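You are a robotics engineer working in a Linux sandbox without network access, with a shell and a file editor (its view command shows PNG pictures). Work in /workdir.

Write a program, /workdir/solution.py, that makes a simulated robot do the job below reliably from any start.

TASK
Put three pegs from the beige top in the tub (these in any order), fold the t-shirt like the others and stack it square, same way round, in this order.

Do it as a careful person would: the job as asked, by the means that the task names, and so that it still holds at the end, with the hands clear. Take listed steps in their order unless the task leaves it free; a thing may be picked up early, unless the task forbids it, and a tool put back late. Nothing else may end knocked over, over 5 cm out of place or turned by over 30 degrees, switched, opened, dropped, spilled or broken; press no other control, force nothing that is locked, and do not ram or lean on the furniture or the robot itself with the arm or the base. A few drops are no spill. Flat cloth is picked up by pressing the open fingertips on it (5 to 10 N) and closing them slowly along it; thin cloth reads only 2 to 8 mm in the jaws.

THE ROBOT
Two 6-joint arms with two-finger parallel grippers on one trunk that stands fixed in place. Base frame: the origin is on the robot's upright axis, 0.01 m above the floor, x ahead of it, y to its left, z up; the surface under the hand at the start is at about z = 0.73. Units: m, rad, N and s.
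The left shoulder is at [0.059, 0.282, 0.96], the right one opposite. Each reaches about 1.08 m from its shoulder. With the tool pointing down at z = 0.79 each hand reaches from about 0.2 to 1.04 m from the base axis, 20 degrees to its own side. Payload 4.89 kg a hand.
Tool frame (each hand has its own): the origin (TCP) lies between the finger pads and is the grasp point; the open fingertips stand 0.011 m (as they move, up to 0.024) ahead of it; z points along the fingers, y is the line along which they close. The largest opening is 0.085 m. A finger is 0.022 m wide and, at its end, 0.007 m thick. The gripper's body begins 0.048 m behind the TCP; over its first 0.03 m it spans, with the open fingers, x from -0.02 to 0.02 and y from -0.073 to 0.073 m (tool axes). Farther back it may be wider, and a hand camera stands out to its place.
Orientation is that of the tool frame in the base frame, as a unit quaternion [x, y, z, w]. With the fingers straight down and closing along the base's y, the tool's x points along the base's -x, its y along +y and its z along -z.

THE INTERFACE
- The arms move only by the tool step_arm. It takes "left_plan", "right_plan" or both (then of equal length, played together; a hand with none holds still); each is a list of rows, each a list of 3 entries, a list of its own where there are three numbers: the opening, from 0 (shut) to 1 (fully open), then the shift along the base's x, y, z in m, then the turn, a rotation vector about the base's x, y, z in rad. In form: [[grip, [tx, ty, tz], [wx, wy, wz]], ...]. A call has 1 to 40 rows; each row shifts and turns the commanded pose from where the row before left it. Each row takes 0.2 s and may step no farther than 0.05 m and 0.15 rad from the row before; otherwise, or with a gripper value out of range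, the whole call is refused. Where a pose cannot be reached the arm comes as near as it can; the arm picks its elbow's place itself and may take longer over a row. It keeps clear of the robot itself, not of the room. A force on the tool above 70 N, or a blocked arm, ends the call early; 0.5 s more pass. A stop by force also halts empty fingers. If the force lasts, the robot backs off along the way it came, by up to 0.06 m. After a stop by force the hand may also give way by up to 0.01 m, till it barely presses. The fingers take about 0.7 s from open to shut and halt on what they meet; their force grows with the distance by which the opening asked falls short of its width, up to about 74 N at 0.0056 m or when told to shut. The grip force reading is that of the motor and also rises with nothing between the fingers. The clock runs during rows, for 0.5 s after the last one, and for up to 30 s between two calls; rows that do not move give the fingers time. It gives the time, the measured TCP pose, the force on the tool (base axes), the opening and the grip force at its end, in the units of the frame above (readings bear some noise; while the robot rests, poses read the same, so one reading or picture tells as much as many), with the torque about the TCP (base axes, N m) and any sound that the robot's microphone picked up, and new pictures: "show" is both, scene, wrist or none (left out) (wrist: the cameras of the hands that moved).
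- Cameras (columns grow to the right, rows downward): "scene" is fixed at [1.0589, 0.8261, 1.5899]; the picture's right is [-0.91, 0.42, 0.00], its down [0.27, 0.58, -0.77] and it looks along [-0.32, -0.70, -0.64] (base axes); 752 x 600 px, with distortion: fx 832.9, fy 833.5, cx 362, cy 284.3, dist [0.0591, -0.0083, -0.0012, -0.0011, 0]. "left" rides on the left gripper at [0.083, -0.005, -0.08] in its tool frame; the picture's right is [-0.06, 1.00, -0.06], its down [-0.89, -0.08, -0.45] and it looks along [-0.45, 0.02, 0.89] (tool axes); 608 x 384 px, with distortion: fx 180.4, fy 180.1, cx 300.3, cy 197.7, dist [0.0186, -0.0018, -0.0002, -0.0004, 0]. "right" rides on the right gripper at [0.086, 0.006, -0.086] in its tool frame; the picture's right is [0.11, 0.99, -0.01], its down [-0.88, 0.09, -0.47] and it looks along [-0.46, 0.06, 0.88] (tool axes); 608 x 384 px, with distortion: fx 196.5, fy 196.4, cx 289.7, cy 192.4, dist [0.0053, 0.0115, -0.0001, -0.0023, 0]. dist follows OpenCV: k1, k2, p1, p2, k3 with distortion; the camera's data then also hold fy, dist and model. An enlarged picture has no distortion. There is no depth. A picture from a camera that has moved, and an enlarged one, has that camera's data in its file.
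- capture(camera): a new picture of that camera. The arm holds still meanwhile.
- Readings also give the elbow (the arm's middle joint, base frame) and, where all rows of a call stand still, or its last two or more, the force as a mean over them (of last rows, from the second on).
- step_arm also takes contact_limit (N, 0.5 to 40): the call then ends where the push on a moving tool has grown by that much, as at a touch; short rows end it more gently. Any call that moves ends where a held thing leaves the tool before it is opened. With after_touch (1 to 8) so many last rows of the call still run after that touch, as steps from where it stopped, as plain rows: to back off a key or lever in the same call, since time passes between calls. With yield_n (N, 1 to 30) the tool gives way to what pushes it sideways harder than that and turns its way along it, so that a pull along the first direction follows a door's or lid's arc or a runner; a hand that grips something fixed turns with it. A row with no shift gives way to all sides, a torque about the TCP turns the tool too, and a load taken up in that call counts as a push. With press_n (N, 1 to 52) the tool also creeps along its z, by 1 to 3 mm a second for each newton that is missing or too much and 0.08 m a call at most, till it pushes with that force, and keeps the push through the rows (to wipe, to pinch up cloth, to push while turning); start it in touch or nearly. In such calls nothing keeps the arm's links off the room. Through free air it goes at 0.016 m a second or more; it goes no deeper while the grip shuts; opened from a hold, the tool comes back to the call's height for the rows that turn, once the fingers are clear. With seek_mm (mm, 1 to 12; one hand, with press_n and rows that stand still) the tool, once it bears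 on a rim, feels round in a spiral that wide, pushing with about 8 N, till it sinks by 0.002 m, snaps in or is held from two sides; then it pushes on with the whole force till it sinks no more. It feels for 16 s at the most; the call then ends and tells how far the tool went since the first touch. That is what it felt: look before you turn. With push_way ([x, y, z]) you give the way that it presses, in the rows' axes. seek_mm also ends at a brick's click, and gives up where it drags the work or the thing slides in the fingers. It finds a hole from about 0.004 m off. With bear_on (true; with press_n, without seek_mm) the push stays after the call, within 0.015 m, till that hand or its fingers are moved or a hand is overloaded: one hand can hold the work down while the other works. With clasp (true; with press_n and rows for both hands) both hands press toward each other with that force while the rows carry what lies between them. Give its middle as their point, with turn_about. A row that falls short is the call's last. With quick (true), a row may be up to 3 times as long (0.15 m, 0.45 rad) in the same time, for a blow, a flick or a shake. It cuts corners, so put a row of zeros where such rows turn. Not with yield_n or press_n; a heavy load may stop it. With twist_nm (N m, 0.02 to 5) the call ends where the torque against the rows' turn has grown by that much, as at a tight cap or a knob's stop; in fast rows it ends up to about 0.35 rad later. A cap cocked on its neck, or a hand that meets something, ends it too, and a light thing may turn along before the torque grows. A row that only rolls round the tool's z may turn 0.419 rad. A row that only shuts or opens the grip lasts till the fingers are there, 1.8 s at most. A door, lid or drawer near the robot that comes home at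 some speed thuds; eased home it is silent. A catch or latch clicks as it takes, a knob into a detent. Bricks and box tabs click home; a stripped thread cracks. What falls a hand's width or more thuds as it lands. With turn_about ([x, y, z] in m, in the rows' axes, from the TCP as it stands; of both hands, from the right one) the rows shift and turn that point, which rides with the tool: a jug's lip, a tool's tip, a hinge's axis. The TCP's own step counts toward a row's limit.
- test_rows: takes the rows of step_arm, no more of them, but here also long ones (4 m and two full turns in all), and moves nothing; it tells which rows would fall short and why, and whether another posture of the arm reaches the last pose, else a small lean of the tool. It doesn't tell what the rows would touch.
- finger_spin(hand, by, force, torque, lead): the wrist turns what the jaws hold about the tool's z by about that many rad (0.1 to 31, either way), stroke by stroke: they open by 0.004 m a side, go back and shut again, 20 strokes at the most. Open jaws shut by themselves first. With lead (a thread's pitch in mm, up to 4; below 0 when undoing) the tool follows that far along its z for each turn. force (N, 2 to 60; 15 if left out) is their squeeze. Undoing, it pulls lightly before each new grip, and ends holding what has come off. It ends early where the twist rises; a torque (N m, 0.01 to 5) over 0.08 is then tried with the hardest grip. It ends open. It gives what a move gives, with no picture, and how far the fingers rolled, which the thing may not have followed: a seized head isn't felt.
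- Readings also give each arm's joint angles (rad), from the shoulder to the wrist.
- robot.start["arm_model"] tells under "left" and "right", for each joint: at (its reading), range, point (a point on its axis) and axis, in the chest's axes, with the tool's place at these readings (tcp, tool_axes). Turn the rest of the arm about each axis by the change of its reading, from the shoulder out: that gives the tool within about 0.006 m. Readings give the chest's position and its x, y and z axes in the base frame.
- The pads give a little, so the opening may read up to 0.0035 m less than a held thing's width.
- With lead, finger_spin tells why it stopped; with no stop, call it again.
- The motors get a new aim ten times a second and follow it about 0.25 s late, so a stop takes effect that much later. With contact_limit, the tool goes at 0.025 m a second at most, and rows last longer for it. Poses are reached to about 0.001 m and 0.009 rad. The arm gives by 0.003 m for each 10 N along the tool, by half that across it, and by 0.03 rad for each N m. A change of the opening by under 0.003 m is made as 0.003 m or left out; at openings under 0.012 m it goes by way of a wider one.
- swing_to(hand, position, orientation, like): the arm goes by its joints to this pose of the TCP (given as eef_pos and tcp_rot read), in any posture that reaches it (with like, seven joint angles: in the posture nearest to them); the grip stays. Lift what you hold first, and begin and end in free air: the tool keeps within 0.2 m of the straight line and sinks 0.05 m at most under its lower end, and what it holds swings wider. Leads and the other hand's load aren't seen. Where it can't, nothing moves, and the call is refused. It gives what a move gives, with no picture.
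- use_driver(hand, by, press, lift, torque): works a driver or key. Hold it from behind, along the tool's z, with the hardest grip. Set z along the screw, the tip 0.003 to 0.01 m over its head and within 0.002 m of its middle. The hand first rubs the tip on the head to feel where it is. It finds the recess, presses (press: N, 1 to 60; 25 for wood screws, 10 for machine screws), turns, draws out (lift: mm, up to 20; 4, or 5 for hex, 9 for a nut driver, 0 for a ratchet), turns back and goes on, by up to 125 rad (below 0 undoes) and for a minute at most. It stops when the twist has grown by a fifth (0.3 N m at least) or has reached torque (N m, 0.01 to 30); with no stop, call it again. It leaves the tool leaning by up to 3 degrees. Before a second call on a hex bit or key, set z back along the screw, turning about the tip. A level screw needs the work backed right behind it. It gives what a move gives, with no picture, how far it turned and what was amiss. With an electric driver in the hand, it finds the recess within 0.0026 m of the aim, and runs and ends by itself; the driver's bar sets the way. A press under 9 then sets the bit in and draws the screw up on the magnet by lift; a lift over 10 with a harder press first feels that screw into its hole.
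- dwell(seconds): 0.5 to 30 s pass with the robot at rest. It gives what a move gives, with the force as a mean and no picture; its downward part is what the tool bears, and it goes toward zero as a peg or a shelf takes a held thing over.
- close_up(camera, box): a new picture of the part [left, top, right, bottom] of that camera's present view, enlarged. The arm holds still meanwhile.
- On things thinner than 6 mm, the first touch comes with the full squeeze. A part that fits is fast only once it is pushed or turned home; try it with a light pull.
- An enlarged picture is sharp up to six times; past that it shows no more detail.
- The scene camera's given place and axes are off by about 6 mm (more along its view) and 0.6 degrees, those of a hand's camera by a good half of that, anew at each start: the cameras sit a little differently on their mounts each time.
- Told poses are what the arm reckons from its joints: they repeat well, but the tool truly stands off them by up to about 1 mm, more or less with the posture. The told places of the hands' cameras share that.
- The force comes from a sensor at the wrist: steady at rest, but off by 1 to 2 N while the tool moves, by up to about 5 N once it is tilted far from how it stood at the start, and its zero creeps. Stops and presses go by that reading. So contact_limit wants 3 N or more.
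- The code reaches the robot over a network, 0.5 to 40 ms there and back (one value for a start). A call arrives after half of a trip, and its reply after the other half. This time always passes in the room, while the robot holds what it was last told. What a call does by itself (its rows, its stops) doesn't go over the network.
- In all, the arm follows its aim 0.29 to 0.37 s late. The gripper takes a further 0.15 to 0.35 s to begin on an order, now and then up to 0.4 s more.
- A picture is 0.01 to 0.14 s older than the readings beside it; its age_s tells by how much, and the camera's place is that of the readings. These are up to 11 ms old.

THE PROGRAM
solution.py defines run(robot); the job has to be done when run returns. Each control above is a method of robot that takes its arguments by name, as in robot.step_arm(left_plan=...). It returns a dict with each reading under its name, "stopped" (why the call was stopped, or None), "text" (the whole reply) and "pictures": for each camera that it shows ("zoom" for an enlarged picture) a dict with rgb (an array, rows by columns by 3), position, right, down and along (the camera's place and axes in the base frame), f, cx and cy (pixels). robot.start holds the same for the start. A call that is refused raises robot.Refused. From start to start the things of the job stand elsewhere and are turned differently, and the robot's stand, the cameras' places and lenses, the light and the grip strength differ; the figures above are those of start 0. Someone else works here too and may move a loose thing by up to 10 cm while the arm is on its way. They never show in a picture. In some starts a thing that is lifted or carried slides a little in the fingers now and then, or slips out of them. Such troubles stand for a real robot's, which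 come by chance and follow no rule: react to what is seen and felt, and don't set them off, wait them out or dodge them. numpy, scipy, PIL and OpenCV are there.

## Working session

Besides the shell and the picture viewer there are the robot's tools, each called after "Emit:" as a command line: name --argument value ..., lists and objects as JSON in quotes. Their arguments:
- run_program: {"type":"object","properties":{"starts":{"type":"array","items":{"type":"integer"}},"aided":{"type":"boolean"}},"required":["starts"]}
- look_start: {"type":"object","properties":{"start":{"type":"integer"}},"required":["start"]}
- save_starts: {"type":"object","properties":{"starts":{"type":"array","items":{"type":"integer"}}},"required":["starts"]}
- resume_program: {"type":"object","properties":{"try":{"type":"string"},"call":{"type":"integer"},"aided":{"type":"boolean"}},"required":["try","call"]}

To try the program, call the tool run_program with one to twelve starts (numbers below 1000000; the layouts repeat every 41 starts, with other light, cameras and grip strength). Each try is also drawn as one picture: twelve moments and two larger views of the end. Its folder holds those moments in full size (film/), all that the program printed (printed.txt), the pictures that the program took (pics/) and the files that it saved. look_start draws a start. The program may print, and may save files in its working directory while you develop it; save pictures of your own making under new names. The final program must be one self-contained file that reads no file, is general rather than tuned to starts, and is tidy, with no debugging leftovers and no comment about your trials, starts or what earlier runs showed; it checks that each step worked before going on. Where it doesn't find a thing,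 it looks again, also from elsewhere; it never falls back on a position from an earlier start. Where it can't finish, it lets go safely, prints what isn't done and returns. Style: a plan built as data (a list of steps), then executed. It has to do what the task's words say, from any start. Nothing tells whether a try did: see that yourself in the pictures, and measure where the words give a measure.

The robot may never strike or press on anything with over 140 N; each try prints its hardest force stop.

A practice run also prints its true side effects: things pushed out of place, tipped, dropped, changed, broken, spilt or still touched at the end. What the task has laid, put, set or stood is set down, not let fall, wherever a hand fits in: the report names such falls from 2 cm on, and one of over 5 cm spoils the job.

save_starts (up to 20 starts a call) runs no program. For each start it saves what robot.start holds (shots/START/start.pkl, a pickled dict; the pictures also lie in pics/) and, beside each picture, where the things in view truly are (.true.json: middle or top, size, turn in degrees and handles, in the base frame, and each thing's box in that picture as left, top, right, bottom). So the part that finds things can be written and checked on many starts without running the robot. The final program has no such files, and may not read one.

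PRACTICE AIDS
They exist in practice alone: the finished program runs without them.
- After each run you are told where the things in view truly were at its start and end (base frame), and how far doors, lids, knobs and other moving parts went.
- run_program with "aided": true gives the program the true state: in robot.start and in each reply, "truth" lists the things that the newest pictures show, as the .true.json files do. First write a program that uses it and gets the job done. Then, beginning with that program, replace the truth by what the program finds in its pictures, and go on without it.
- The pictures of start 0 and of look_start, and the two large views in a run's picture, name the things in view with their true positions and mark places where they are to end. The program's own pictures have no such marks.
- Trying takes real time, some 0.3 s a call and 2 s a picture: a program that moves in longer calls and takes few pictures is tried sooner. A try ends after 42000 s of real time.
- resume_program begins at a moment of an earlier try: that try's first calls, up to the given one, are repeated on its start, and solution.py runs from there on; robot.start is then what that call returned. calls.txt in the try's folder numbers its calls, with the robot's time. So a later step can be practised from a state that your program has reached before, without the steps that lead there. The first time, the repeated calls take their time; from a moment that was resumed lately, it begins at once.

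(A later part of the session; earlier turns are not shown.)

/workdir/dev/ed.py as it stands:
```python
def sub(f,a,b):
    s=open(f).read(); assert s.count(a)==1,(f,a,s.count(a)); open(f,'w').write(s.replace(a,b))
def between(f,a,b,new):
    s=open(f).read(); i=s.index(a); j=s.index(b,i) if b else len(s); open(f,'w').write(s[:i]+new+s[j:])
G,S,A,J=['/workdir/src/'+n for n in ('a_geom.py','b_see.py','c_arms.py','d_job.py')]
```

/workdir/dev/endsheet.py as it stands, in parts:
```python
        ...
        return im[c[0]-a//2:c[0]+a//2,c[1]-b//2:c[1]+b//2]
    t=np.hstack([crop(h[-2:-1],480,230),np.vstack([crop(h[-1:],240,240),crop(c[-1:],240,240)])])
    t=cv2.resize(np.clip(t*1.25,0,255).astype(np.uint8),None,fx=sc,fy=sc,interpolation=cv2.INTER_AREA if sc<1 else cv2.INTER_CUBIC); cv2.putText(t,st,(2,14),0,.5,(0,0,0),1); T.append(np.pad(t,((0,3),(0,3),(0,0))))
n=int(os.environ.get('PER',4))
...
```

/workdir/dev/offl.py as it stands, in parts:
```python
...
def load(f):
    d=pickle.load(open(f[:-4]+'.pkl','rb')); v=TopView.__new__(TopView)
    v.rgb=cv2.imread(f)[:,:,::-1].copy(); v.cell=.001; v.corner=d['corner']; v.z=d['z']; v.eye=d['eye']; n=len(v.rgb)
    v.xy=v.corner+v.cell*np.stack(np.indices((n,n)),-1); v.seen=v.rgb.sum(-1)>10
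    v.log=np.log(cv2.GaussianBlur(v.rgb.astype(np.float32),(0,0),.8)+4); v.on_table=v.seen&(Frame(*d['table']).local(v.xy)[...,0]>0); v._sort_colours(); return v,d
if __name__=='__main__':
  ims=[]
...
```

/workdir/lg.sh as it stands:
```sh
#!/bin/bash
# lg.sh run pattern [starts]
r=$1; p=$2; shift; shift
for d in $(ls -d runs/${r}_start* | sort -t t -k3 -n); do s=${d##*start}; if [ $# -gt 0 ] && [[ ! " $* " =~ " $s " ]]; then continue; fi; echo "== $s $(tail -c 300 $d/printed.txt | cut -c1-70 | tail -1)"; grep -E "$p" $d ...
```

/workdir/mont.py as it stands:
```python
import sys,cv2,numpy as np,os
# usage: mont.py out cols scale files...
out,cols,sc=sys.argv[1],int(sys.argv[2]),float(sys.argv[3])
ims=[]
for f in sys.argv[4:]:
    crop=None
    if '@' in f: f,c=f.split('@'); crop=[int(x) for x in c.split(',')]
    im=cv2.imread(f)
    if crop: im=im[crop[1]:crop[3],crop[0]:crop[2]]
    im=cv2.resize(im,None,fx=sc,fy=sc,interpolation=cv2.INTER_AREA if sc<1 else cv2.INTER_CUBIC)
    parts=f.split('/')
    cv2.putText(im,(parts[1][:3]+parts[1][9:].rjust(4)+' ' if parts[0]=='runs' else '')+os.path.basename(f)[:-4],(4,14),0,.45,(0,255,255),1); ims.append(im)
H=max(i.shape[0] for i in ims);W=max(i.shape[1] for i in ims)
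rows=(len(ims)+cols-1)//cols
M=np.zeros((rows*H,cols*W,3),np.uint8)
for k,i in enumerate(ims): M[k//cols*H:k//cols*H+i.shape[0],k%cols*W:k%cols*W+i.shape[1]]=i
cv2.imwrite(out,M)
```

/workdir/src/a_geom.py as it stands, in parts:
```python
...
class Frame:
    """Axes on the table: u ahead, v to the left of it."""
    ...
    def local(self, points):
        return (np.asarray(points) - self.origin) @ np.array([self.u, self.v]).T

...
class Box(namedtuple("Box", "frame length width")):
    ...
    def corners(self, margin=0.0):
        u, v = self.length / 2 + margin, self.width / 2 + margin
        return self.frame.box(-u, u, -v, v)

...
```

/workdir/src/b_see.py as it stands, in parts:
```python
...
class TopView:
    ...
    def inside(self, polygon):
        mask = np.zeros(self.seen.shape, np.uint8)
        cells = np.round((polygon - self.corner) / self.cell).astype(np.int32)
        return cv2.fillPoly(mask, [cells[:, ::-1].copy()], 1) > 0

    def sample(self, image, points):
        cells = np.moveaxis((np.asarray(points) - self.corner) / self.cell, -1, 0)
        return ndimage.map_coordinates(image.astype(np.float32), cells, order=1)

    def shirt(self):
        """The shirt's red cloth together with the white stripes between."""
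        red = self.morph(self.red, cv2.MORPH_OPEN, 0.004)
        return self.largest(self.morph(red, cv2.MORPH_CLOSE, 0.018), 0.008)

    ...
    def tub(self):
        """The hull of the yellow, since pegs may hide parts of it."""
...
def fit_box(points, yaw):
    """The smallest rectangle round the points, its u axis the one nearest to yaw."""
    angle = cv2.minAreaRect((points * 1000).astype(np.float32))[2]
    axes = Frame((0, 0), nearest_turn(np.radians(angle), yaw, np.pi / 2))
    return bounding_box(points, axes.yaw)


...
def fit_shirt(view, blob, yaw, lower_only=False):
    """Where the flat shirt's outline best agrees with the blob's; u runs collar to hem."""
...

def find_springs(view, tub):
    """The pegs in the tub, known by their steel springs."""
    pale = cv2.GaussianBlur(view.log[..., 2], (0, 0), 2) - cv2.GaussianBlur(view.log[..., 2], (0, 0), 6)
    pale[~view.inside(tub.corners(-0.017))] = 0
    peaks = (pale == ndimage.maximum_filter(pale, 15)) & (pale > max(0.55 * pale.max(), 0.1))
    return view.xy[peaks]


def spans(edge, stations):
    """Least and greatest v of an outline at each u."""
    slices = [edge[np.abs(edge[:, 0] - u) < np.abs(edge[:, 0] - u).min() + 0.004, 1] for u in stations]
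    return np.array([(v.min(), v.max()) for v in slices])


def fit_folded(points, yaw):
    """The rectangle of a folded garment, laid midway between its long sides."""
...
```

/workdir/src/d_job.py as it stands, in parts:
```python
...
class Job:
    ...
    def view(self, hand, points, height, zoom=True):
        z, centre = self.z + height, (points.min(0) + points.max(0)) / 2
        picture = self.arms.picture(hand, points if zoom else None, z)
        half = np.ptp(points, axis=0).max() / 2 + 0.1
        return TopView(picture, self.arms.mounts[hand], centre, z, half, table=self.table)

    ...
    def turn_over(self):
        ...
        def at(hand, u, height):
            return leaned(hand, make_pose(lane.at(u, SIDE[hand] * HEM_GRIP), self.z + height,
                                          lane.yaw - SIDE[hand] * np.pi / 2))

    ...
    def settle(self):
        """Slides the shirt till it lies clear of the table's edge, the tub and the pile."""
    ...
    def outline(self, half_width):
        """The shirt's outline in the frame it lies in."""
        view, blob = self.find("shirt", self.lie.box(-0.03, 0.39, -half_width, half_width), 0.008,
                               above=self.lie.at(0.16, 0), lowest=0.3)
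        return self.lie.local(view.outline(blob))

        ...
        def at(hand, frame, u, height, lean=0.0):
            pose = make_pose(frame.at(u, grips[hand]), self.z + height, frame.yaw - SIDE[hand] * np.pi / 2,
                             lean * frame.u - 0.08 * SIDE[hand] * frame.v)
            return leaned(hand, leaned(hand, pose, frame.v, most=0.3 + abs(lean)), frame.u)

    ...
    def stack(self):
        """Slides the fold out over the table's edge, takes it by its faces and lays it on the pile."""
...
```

```bash
cd /workdir; rm -f pics/m0.png; PER=4 python3 dev/endsheet.py 023 0.8; ./lg.sh 023 "^(result|dragged)|stopped.*(blocked|limit)" | cut -c1-130 | sed 's/pile.*//' | tr '\n' ' ' | sed 's/==/\n/g'
```

```text
 0  result [0.183 0.149] [ 9. 10.  0. 10.] 0.1  
 1  result [0.183 0.153] [9. 3. 6. 2.] -0.02  
 3  result [0.188 0.152] [11.  9.  6.  3.] -0.02  
 5  result [0.183 0.146] [ 4. 12. -5.  6.] 0.02  
 6  dragged 0.0016 dragged 0.0001 dragged 0.0001 result [0.172 0.148] [-10.  13.   1.   2.] 0.0  
 10  dragged -0.0006 dragged -0.0011 dragged 0.0005 result [0.168 0.139] [-7.  2. -7.  3.] 0.08  
 11  result [0.193 0.149] [12.  9.  7.  3.] -0.04  
 12  dragged -0.0009 dragged -0.0001 dragged 0.0005 result [0.184 0.145] [ 4. 10.  8. -2.] -0.03  
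 13  dragged -0.0003 result [0.167 0.136] [-5.  4. -0. -6.] -0.01  
 16  result [0.177 0.15 ] [12. -4. -6.  7.] 0.01  
 17  dragged 0.0006 dragged 0.0195 result [0.163 0.142] [-14.  13.   0.  -2.] -0.04  
 18  dragged 0.0005 dragged 0.0002 result [0.153 0.158] [-19.  -4.  12.   8.] -0.19  
```

View /workdir/pics/m0.png

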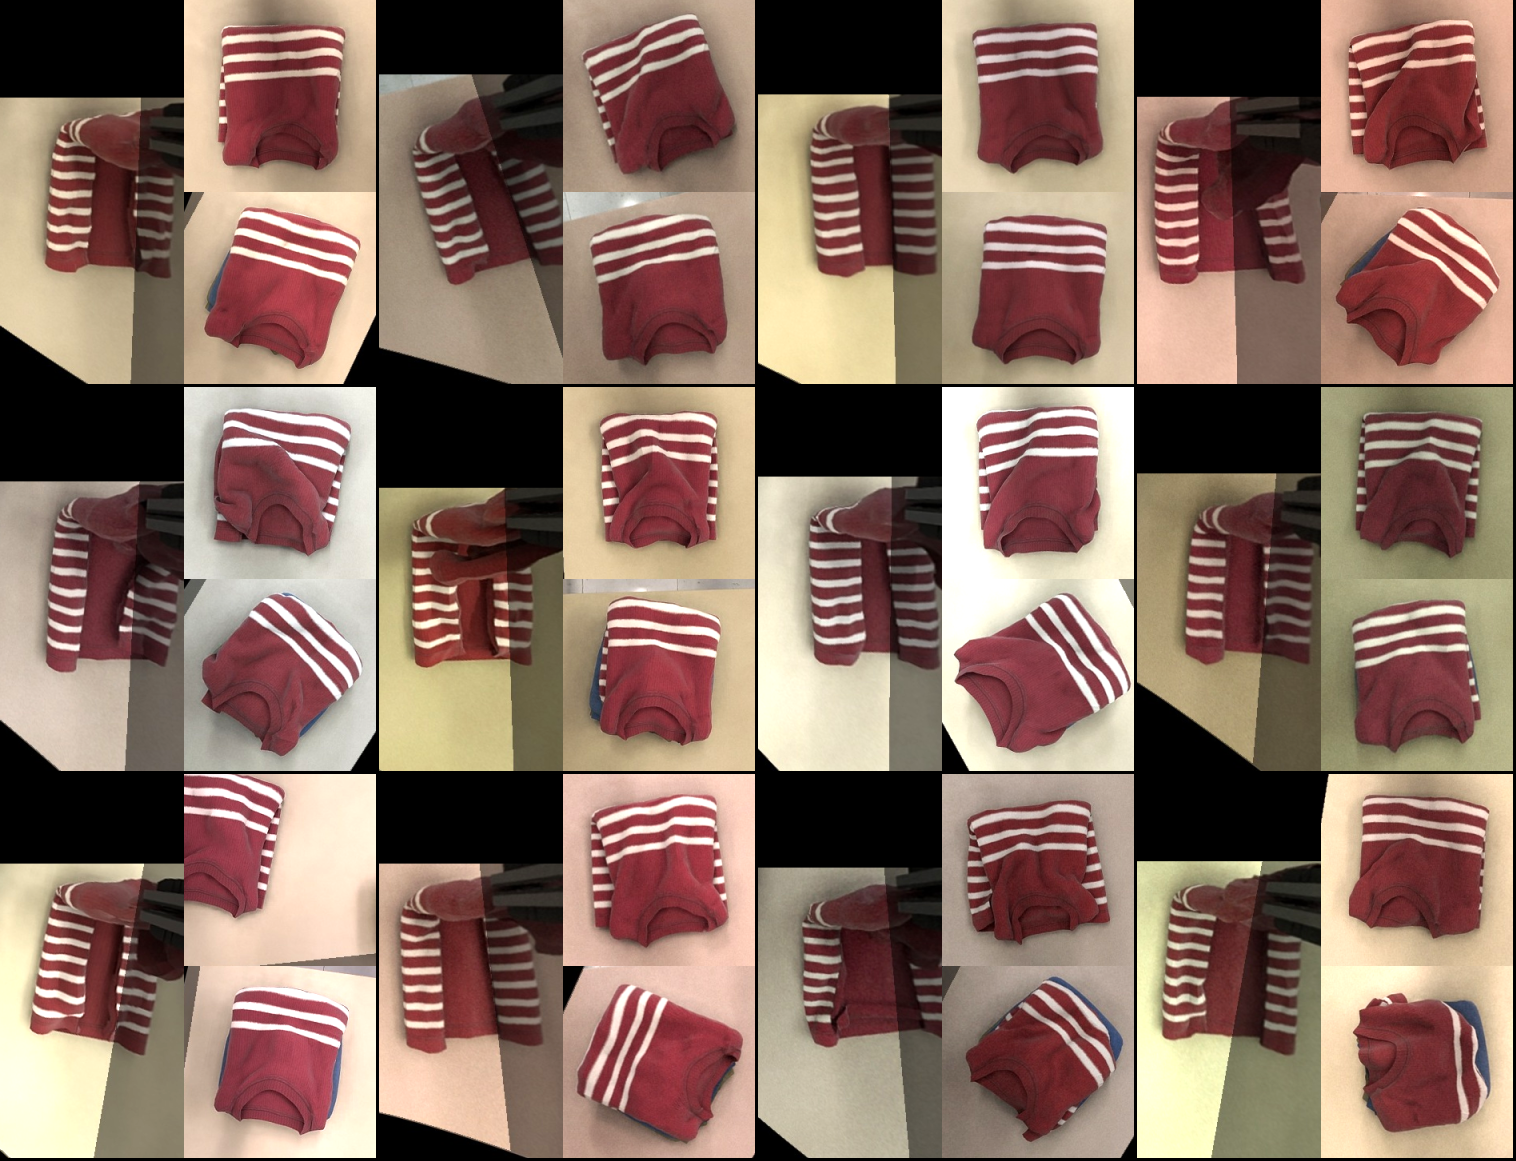

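```bash
cd /workdir && sed -i 's/crop(h\[-2:-1\],480,230)/crop(h[-4:-3],480,230)/; s/cv2.putText(t,st,(2,14),0,.5,(0,0,0),1)/cv2.putText(t,st,(2,16),0,.6,(255,0,0),2)/' dev/endsheet.py; rm -f pics/m0.png; NOSTACK=1 SKIP=2 MAX=12 python3 sheet.py 023 0.33 5 6 17 18 10 12; ./lg.sh 023 "^(choice|hem |packet)|^z " 18 6 17 5 | cut -c1-150
```

```text
(906, 1742, 3)
== 5 
hem [((-0.0054), (0.0948)), ((0.0092), (-0.0737))]
packet ((0.1762), (0.1606)) [0.0915 0.0103] 0.1229
packet ((0.1744), (0.1617)) [-0.0373 -0.0064] 0.1311
choice ((0.0), 0.27, 0.44) 0.0373
z 0.7504 table (array([ 0.6310, -0.1704]), -0.0296) pile (array([ 0.7449, -0.5002]), -0.7323, ((0.1681), (0.1511))) err {'left': array([ 3.4, -0.6, -9
== 6 
hem [((-0.0041), (0.0755)), ((0.0162), (-0.0713))]
packet ((0.1720), (0.1536)) [0.0928 0.0148] -0.1236
packet ((0.1584), (0.1542)) [-0.0336  0.0329] -0.1384
choice ((0.0), 0.12, 0.44) 0.0411
z 0.7350 table (array([ 0.6310, -0.1447]), 0.0087) pile (array([ 0.8792, -0.4891]), -0.7541, ((0.1691), (0.1524))) err {'left': array([ 0.7, -0.2, -8.
== 17 
hem [((-0.0111), (0.0884)), ((-0.0168), (-0.0914))]
packet ((0.1720), (0.1639)) [0.0842 0.0127] 0.0442
packet ((0.1535), (0.1640)) [-0.0279  0.0052] 0.0656
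choice ((0.0), 0.12, 0.44) 0.0404
z 0.7435 table (array([ 0.6570, -0.1267]), 0.0575) pile (array([ 0.9019, -0.4525]), -0.7642, ((0.1665), (0.1499))) err {'left': array([ 6.2, -2.1,  2.
== 18 
hem [((-0.0128), (0.0937)), ((-0.0001), (-0.0684))]
packet ((0.1614), (0.1548)) [0.0942  0.0268] -0.0091
packet ((0.1528), (0.1552)) [-0.0345  0.0269] -0.0088
choice ((0.0), 0.27, 0.44) 0.0370
z 0.7406 table (array([ 0.6144, -0.2079]), -0.1064) pile (array([ 0.8427, -0.5804]), -1.4058, ((0.1677), (0.1509))) err {'left': array([ 2.2,  2.2, -3
```

View /workdir/pics/m0.png

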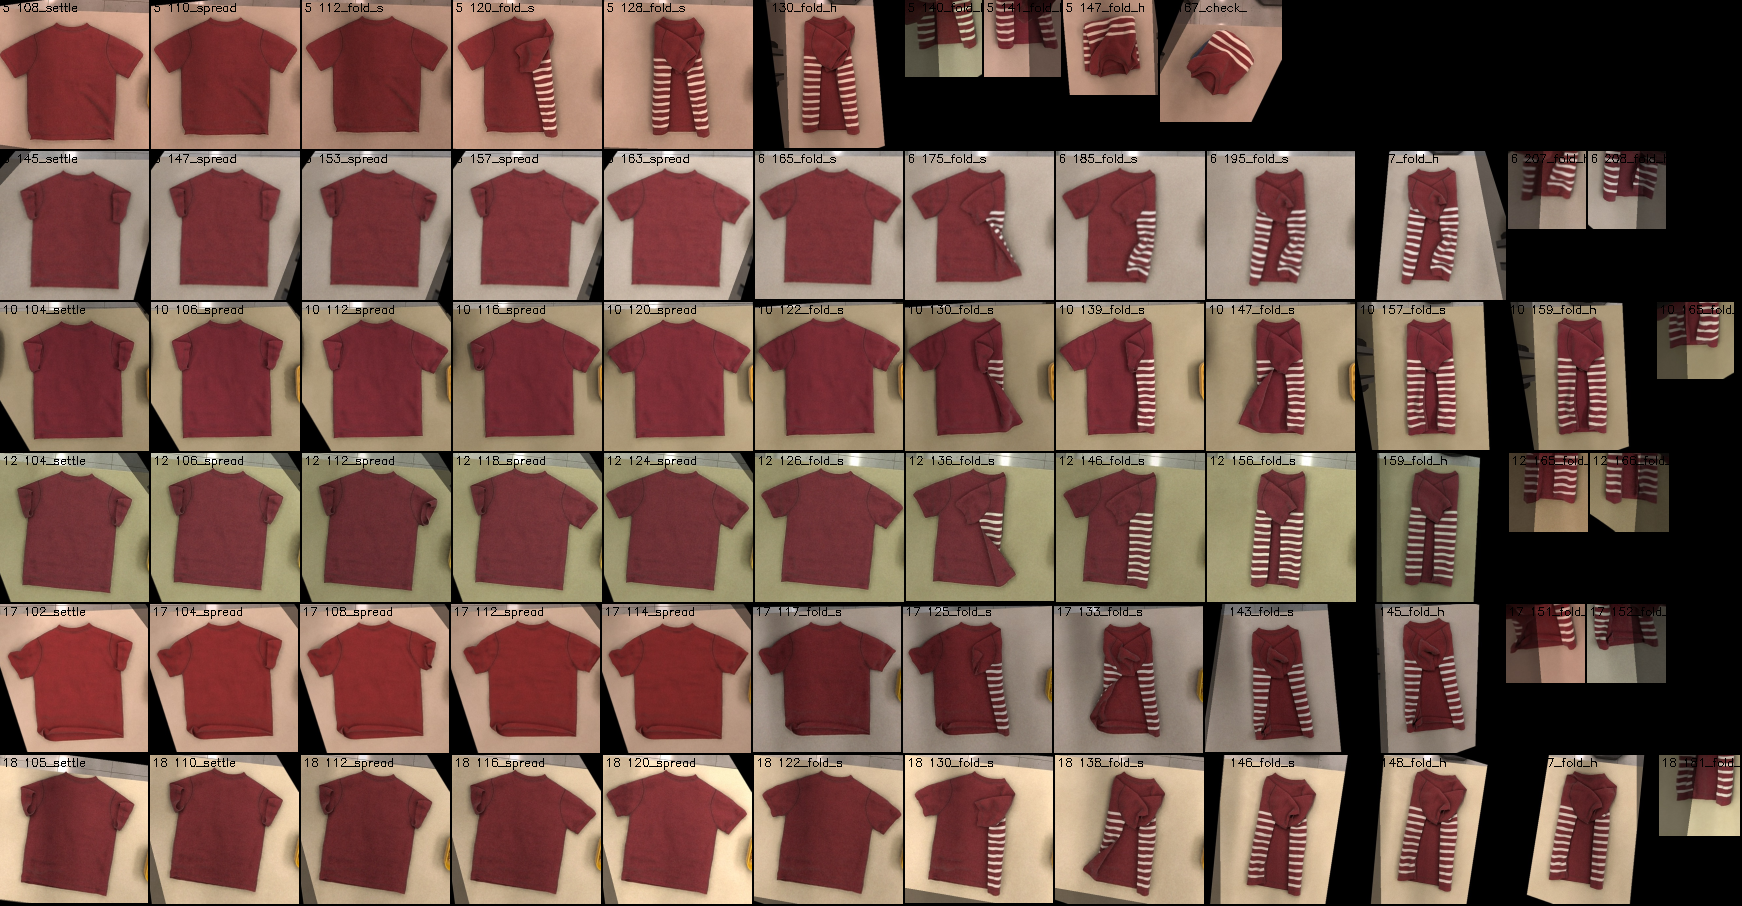

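```bash
cd /workdir && cat > dev/hemf.py <<'E'
exec(open('/workdir/dev/offl.py').read().replace("__main__","x"))
import re
T=[]
for d in sorted(sum((glob.glob(f'/workdir/runs/{r}_*') for r in sys.argv[1:]),[])):
    log=open(d+'/log.txt').read().split('\n'); views=[]; pin=None
    for l in log:
        m=re.search(r'view (v\d+_fold_sides)',l)
        if m: views.append(m[1])
        if 'turn_in/pinch' in l: pin=l
        if l.startswith('strip hem_fold'):
            v,x=load(d+'/'+views[-2]+'.jpg'); w,_=load(d+'/'+views[-1]+'.jpg'); lie=Frame(*x['back'])
            tcp=np.array(eval(re.search(r'\| . (\[.*?\])',pin)[1])); p=lie.local(tcp[:2]); s=np.sign(p[1]); g=re.search(r' g([\d.]+)',pin)[1]
            U,V=np.meshgrid(np.arange(.15,.38,.001),s*np.arange(-.01,.15,.001),indexing='ij'); P=lie.at(U,V)
            ims=[np.clip(1.3*np.stack([q.sample(q.rgb[...,c],P) for c in (2,1,0)],-1),0,255).astype(np.uint8).copy() for q in (v,w)]
            cv2.circle(ims[0],(int((abs(p[1])+.01)*1000),int((p[0]+.008-.15)*1000)),3,(0,255,0),-1); ims[1]=ims[1][:,:125]
            t=np.hstack(ims); cv2.putText(t,d.split('start')[1]+('L' if s>0 else 'R')+' '+g,(100,12),0,.45,(255,0,0),1); T.append(np.pad(t,((0,3),(0,4),(0,0))))
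n=6
while len(T)%n: T.append(T[0]*0)
cv2.imwrite('/workdir/pics/m0.png',np.vstack([np.hstack(T[i:i+n]) for i in range(0,len(T),n)]))
E
rm -f pics/m0.png; python3 dev/hemf.py 023 012; ./lg.sh 023 "take_hem/pinch " | sed -E 's/\[0[^]]*\]//g; s/turn_over.take_hem.pinch//' | grep -E "==|g0.00" | tr '\n' ' ' | sed 's/==/\n/g'
```

```text
 0  [94]  | l  g0.0 7.7 | r  g0.0023 74.0  [98]  | l  g0.0026 73.8  
 1  [94]  | l  g0.0044 12.3 | r  g0.0033 51.0  
 3  [95]  | l  g0.0029 78.8 | r  g0.0029 79.0  
 5  [96]  | l  g0.0021 36.2 | r  g0.0 29.9  [100]  | r  g0.0032 37.0  
 6  [137]  | l  g0.0033 50.9 | r  g0.0053 9.4  
 10  [96]  | l  g0.0048 6.0 | r  g0.0052 4.5  
 11  [94]  | l  g0.0044 25.2 | r  g0.0 68.2  [98]  | r  g0.0023 84.6  
 12  [96]  | l  g0.005 16.2 | r  g0.0053 7.9  
 13  [94]  | l  g0.0031 27.4 | r  g0.0043 26.7  
 16  [94]  | l  g0.0036 38.6 | r  g0.0052 8.2  
 17  [94]  | l  g0.0049 10.8 | r  g0.0019 12.1  
 18  [97]  | l  g0.0048 14.8 | r  g0.0024 29.6  
```

View /workdir/pics/m0.png

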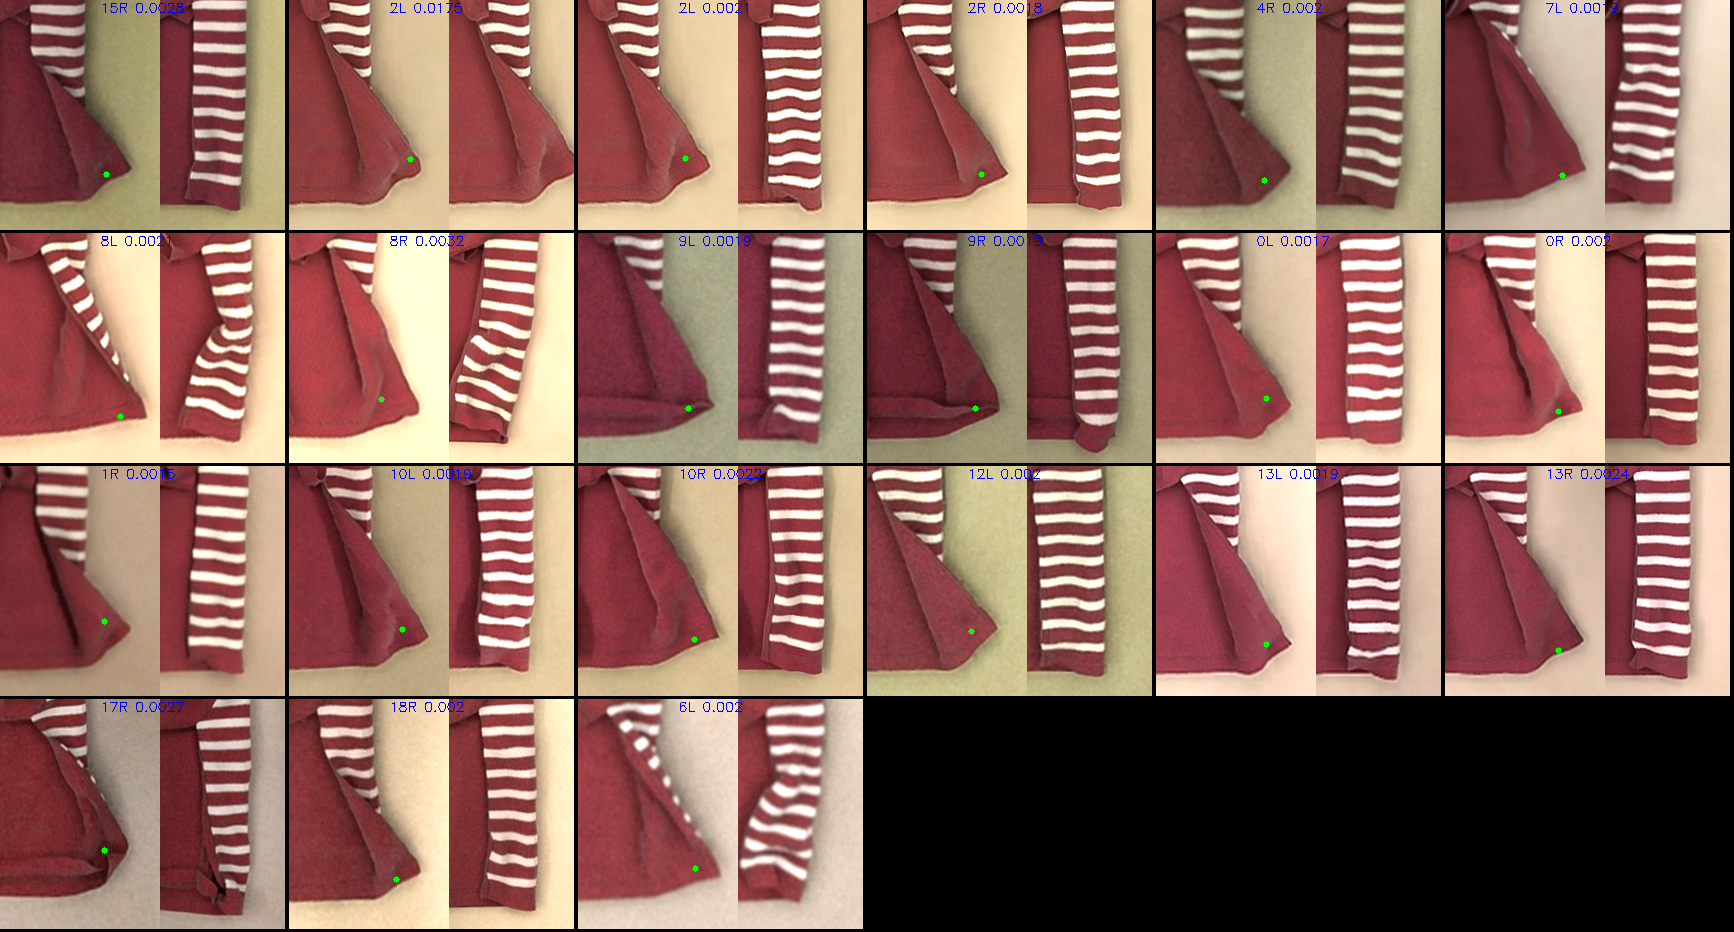

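```bash
cd /workdir && cat > /tmp/m.py <<'E'
exec(open('/workdir/dev/offl.py').read().replace("__main__","x"))
for d in sorted(glob.glob('/workdir/runs/023_*')+glob.glob('/workdir/runs/012_*')):
    v,x=load(sorted(glob.glob(d+'/v*turn_over.jpg'))[0]); T=Frame(*x['table']); b=v.shirt(); fr=fit_shirt(v,b,T.yaw+np.pi,True); e=fr.local(v.outline(b))
    m=[T.local(fr.at(spans(e[:,::-1],[s])[0,1],s))[0] for s in (-.115,.115)]
    v,x=load(sorted(glob.glob(d+'/v*settle.jpg'))[0]); b=v.shirt(); fr=fit_shirt(v,b,T.yaw,True); e=fr.local(v.outline(b))
    print(d.split('/')[-1],np.round(1000*np.array(m)),'len',np.round(1000*(spans(e[:,::-1],[-.1,0,.1])[:,1]-e[:,0].min())),'margin',round(1000*T.local(fr.at(e[:,0].min(),0))[0]),'yaw',round(fr.yaw-T.yaw,2),'hem x',round(fr.at(.358,0)[0],2))
E
python3 /tmp/m.py; ./lg.sh 023 "^springs|take_peg.*g0.00[0-6]|yellow|as was" 6 17 | cut -c1-110
```

```text
012_start12 [28. 45.] len [355. 355. 354.] margin 17 yaw -0.0 hem x 0.99
012_start13 [31. 49.] len [352. 352. 351.] margin -14 yaw 0.16 hem x 0.94
012_start14 [33. 48.] len [350. 351. 346.] margin 35 yaw 0.0 hem x 1.03
012_start15 [28. 48.] len [353. 355. 353.] margin 36 yaw -0.01 hem x 1.02
012_start19 [29. 49.] len [353. 354. 353.] margin 3 yaw -0.03 hem x 0.98
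012_start2 [28. 48.] len [353. 353. 353.] margin 44 yaw -0.06 hem x 1.03
012_start4 [32. 53.] len [342. 343. 343.] margin -27 yaw -0.05 hem x 0.93
012_start7 [29. 48.] len [321. 322. 321.] margin -26 yaw -0.05 hem x 0.86
012_start8 [34. 49.] len [353. 352. 352.] margin -3 yaw 0.01 hem x 1.0
012_start9 [29. 53.] len [350. 351. 351.] margin 52 yaw 0.01 hem x 1.05
023_start0 [27. 50.] len [353. 354. 353.] margin 50 yaw -0.07 hem x 1.05
023_start1 [39. 75.] len [351. 352. 352.] margin 8 yaw 0.06 hem x 1.01
023_start10 [29. 59.] len [353. 354. 353.] margin 35 yaw -0.01 hem x 1.03
023_start11 [31. 48.] len [352. 354. 353.] margin 7 yaw 0.02 hem x 1.0
023_start12 [27. 47.] len [353. 354. 353.] margin 17 yaw -0.01 hem x 0.99
023_start13 [31. 49.] len [352. 353. 353.] margin 7 yaw -0.04 hem x 0.96
023_start16 [27. 46.] len [353. 354. 353.] margin 36 yaw -0.01 hem x 1.04
023_start17 [33. 46.] len [346. 351. 351.] margin 38 yaw -0.01 hem x 1.05
023_start18 [26. 44.] len [352. 351. 349.] margin 1 yaw -0.05 hem x 0.96
023_start3 [52. 84.] len [350. 351. 350.] margin 42 yaw -0.01 hem x 1.05
023_start5 [32. 47.] len [353. 354. 355.] margin 41 yaw 0.04 hem x 1.03
023_start6 [29. 49.] len [352. 352. 353.] margin 37 yaw -0.03 hem x 1.02
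== 6 
springs 4 laid 0
yellow 0.0046 0.0
springs 7 laid 1
yellow 0.0043 0.0
springs 8 laid 2
springs 9 laid 2
springs 8 laid 2
springs 8 laid 2
springs 8 laid 2
springs 8 laid 2
yellow 0.0026 0.0
springs 11 laid 3
== 17 
springs 4 laid 0
yellow 0.0035 0.0
springs 9 laid 1
yellow 0.0030 0.0
springs 10 laid 2
yellow 0.0024 0.0
springs 10 laid 3
```

```bash
cd /workdir && W=130 ./lg.sh 023 "stow_pegs" 6 | sed -n '28,52p'; ./lg.sh 023 "^springs" | sed 's/springs//; s/laid.*//' | tr '\n' ' ' | sed 's/==/\n/g'; rm -f pics/m0.png; python3 mont.py pics/m0.png 4 1 $(ls runs/023_start6/v*stow*.jpg | sed -n '1p;9p;11p;14p;26p;29p') $(ls runs/023_start17/v*stow*.jpg | sed -n '1p;13p')
```

```text
   view v064_stow_pegs left [0.888 0.221 0.888]
[65] stow_pegs/lay_peg | l [0.8819, 0.1445, 0.7669] g0.0121 44.5 
[66] stow_pegs/lay_peg | l [0.8817, 0.1445, 0.7667] g0.0187 0.2 
[67] stow_pegs/lay_peg | l [0.8817, 0.1455, 0.8022] g0.0187 0.1 
[68] stow_pegs/find_tub/find/look | l [0.8789, 0.0823, 0.9502] g0.0187 0.0 
   view v069_stow_pegs left [0.86  0.149 1.042]
[70] stow_pegs/loose_peg/look | l [0.7968, 0.0562, 0.9307] g0.0187 0.0 
   view v071_stow_pegs left [0.727 0.066 1.022]
[72] stow_pegs/take_peg | l [0.7852, 0.1801, 0.8478] g0.0255 0.1 
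   view v073_stow_pegs left [0.795 0.257 0.933]
[74] stow_pegs/take_peg | l [0.7855, 0.181, 0.7987] g0.0255 0.1 
[76] stow_pegs/take_peg | l [0.7855, 0.1808, 0.8026] g0.0255 0.0 
[77] stow_pegs/find_tub/find/look | l [0.8772, 0.0824, 0.951] g0.0255 0.0 
   view v078_stow_pegs left [0.858 0.15  1.042]
[79] stow_pegs/loose_peg/look | l [0.7965, 0.0572, 0.9303] g0.0255 0.0 
   view v080_stow_pegs left [0.727 0.068 1.021]
[81] stow_pegs/take_peg | l [0.7856, 0.1796, 0.8474] g0.0255 0.1 
   view v082_stow_pegs left [0.795 0.257 0.932]
[83] stow_pegs/take_peg | l [0.7858, 0.1805, 0.7989] g0.0255 0.0 
[85] stow_pegs/take_peg | l [0.7862, 0.1818, 0.8024] g0.0255 0.0 
[86] stow_pegs/find_tub/find/look | l [0.8772, 0.082, 0.9512] g0.0255 0.1 
   view v087_stow_pegs left [0.857 0.149 1.042]
[88] stow_pegs/loose_peg/look | l [0.7963, 0.0572, 0.9303] g0.0255 0.1 
   view v089_stow_pegs left [0.727 0.068 1.022]
[90] stow_pegs/take_peg | l [0.7847, 0.1788, 0.8482] g0.0255 0.0 

 0   4   4   6   6  
 1   4   3   6   8  
 3   4   5   6   7  
 5   5   6   8   9  
 6   4   7   8   9   8   8   8   8   11  
 10   5   5   5   6  
 11   5   4   6   7  
 12   6   5   7   7  
 13   4   3   5   7  
 16   7   7   7   9  
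 17   4   9   10   10  
 18   4   8   10   10  
```

View /workdir/pics/m0.png

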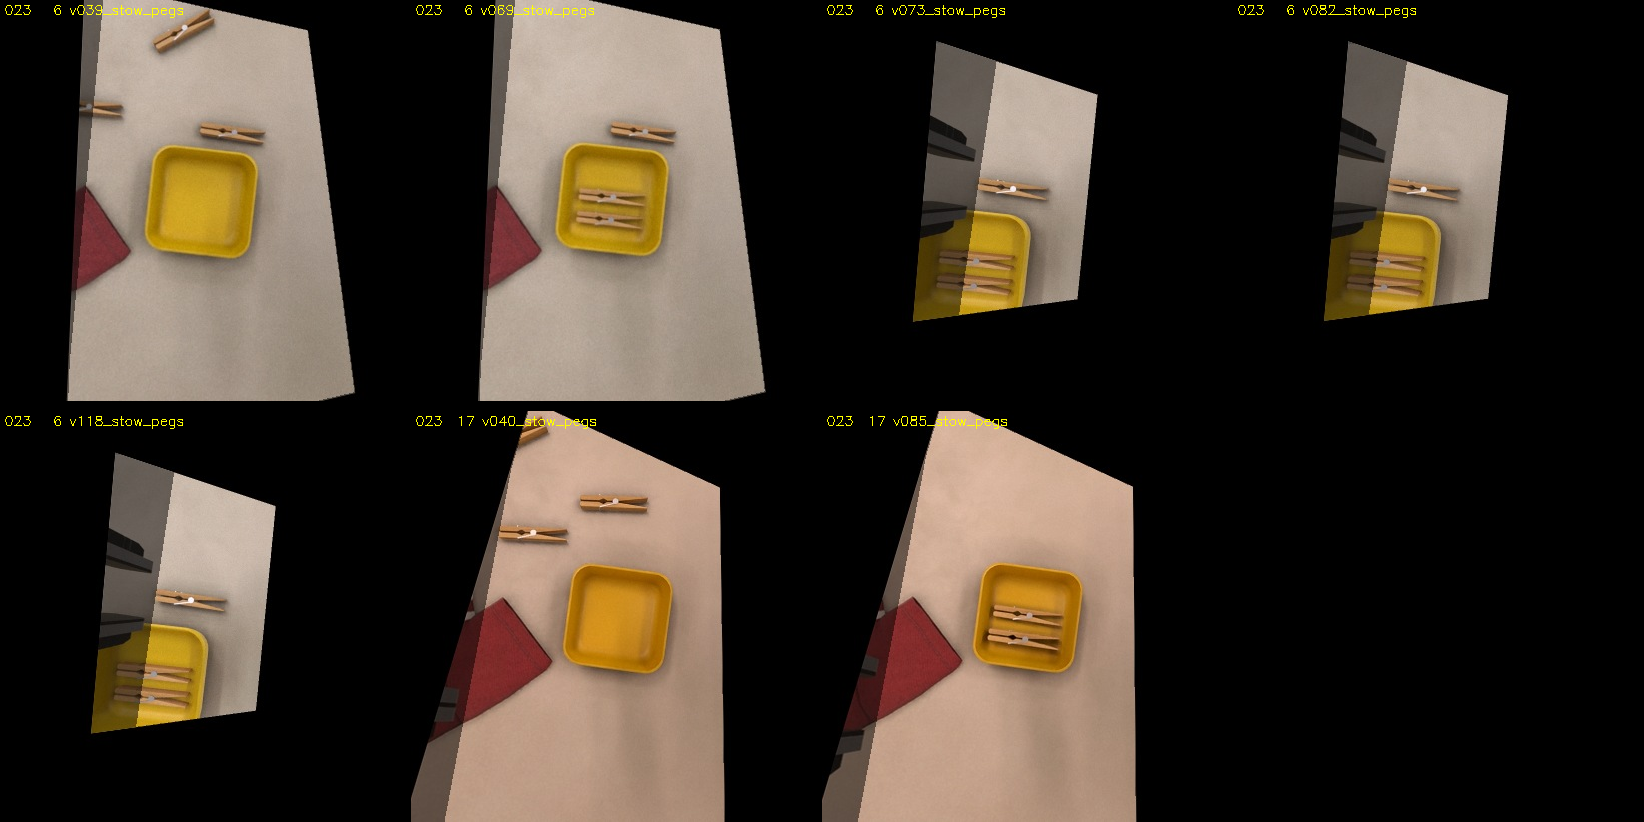

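```bash
cd /workdir && cat > dev/tubs.py <<'E'
exec(open('/workdir/dev/offl.py').read().replace("__main__","x"))
import re
def tubviews(runs):
  for d in sorted(sum((glob.glob(f'/workdir/runs/{r}_*') for r in runs),[])):
    for m in re.finditer(r'view (v\d+_stow_pegs).*\nsprings \d+ laid (\d)',open(d+'/log.txt').read()):
        v,x=load(d+'/'+m[1]+'.jpg'); b=v.tub(); yield d.split('/')[-1],int(m[2]),v,fit_box(v.outline(b),x['tub'][1])
if __name__=='__main__':
  T=[]
  for d,n,v,box in tubviews(['011','023']):
    if n not in (0,3): continue
    P=box.frame.at(*np.meshgrid(np.arange(-.058,.058,.001),np.arange(-.058,.058,.001),indexing='ij'))
    rgb=cv2.GaussianBlur(v.rgb.astype(np.float32),(0,0),1.2); pale=rgb[...,2]/(rgb[...,1]+1)
    rim=np.median(pale[v.inside(box.corners(-.003))&~v.inside(box.corners(-.012))]); tab=np.median(pale[v.on_table&(np.abs(v.cool)<.1)&(np.abs(v.warm)<.1)])
    w=np.clip((pale-rim)/(tab-rim),0,1)
    T.append(np.vstack([np.stack([v.sample(v.rgb[...,c],P) for c in (2,1,0)],-1),np.repeat(255*v.sample(w,P)[...,None],3,2)]).astype(np.uint8))
  n=15
  while len(T)%n: T.append(T[0]*0)
  cv2.imwrite('/workdir/pics/m0.png',np.vstack([np.hstack(T[i:i+n]) for i in range(0,len(T),n)]))
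E
rm -f pics/m0.png; python3 dev/tubs.py
```

```text
(no output)
```

View /workdir/pics/m0.png

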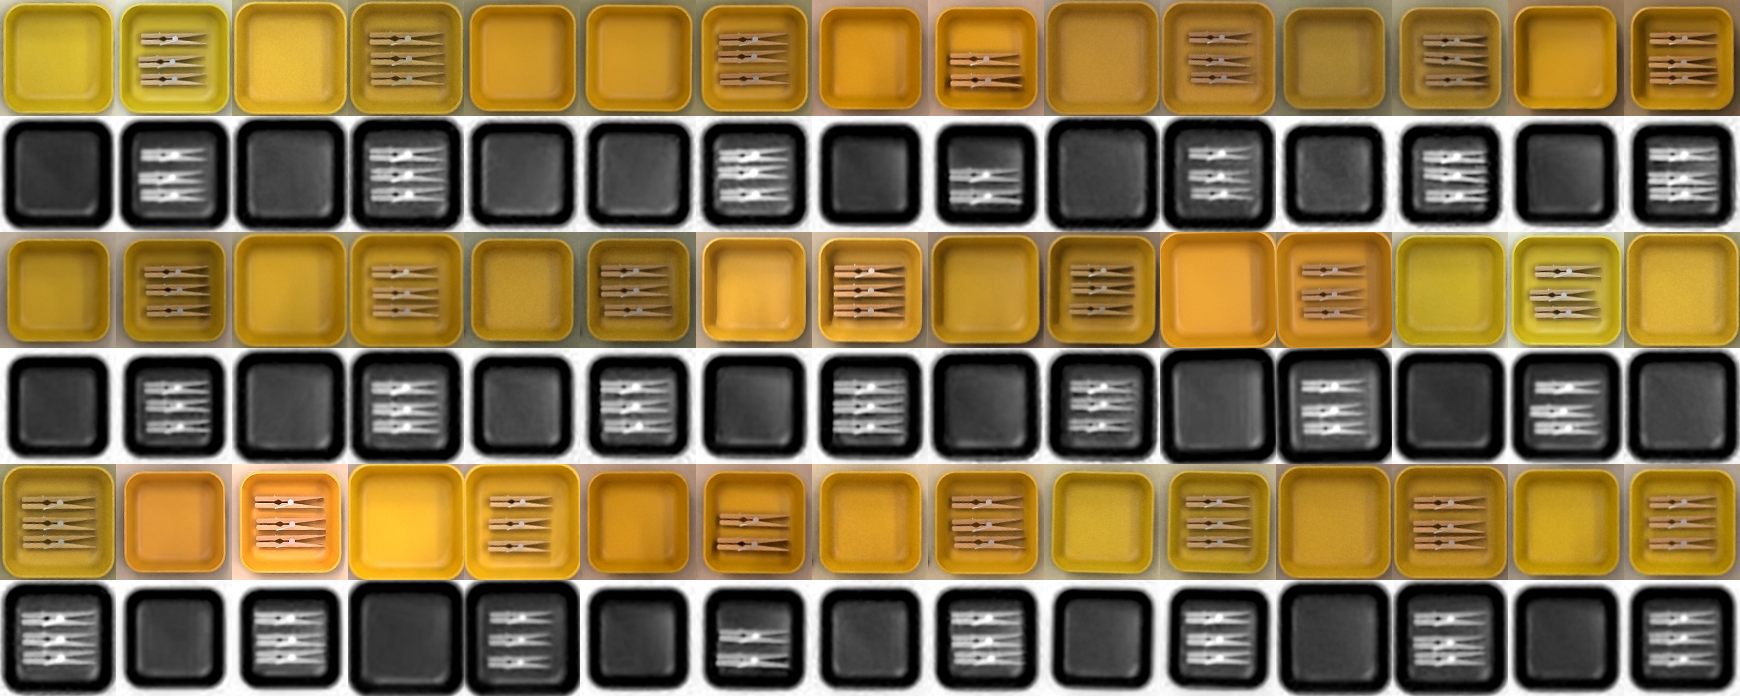

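```bash
cd /workdir && python3 - <<'E'
exec(open('dev/ed.py').read())
between(S,"def find_springs(view, tub):","def spans(",'''def find_springs(view, tub):
    """The pegs in the tub, known by their steel springs, which are as pale as the table."""
    rgb = cv2.GaussianBlur(view.rgb.astype(np.float32), (0, 0), 1.5)
    pale = rgb[..., 2] / (rgb[..., 1] + 1)
    floor = view.inside(tub.corners(-0.014))
    pale -= np.median(pale[view.inside(tub.corners(-0.003)) & ~floor])
    pale = floor * pale / np.median(pale[view.on_table & ~view.yellow])
    springs, least = [], max(0.6, 0.75 * pale.max())
    while pale.max() > least:
        springs.append(view.xy[np.unravel_index(pale.argmax(), pale.shape)])
        pale[view.inside(Frame(springs[-1], tub.frame.yaw).box(-0.009, 0.009, -0.04, 0.04))] = 0
    return np.reshape(springs, (-1, 2))


''')
E
cat > /tmp/t.py <<'E'
exec(open('/workdir/dev/tubs.py').read().replace("if __name__=='__main__':\n  T","if 0:\n  T"))
c=0
for d,n,v,box in tubviews(['008','009','011','012','023']):
    k=len(find_springs(v,box)); c+=1
    if k!=n: print(d,n,k)
print(c)
E
python3 /tmp/t.py
```

```text
011_start17 3 2
023_start17 3 2
167
```

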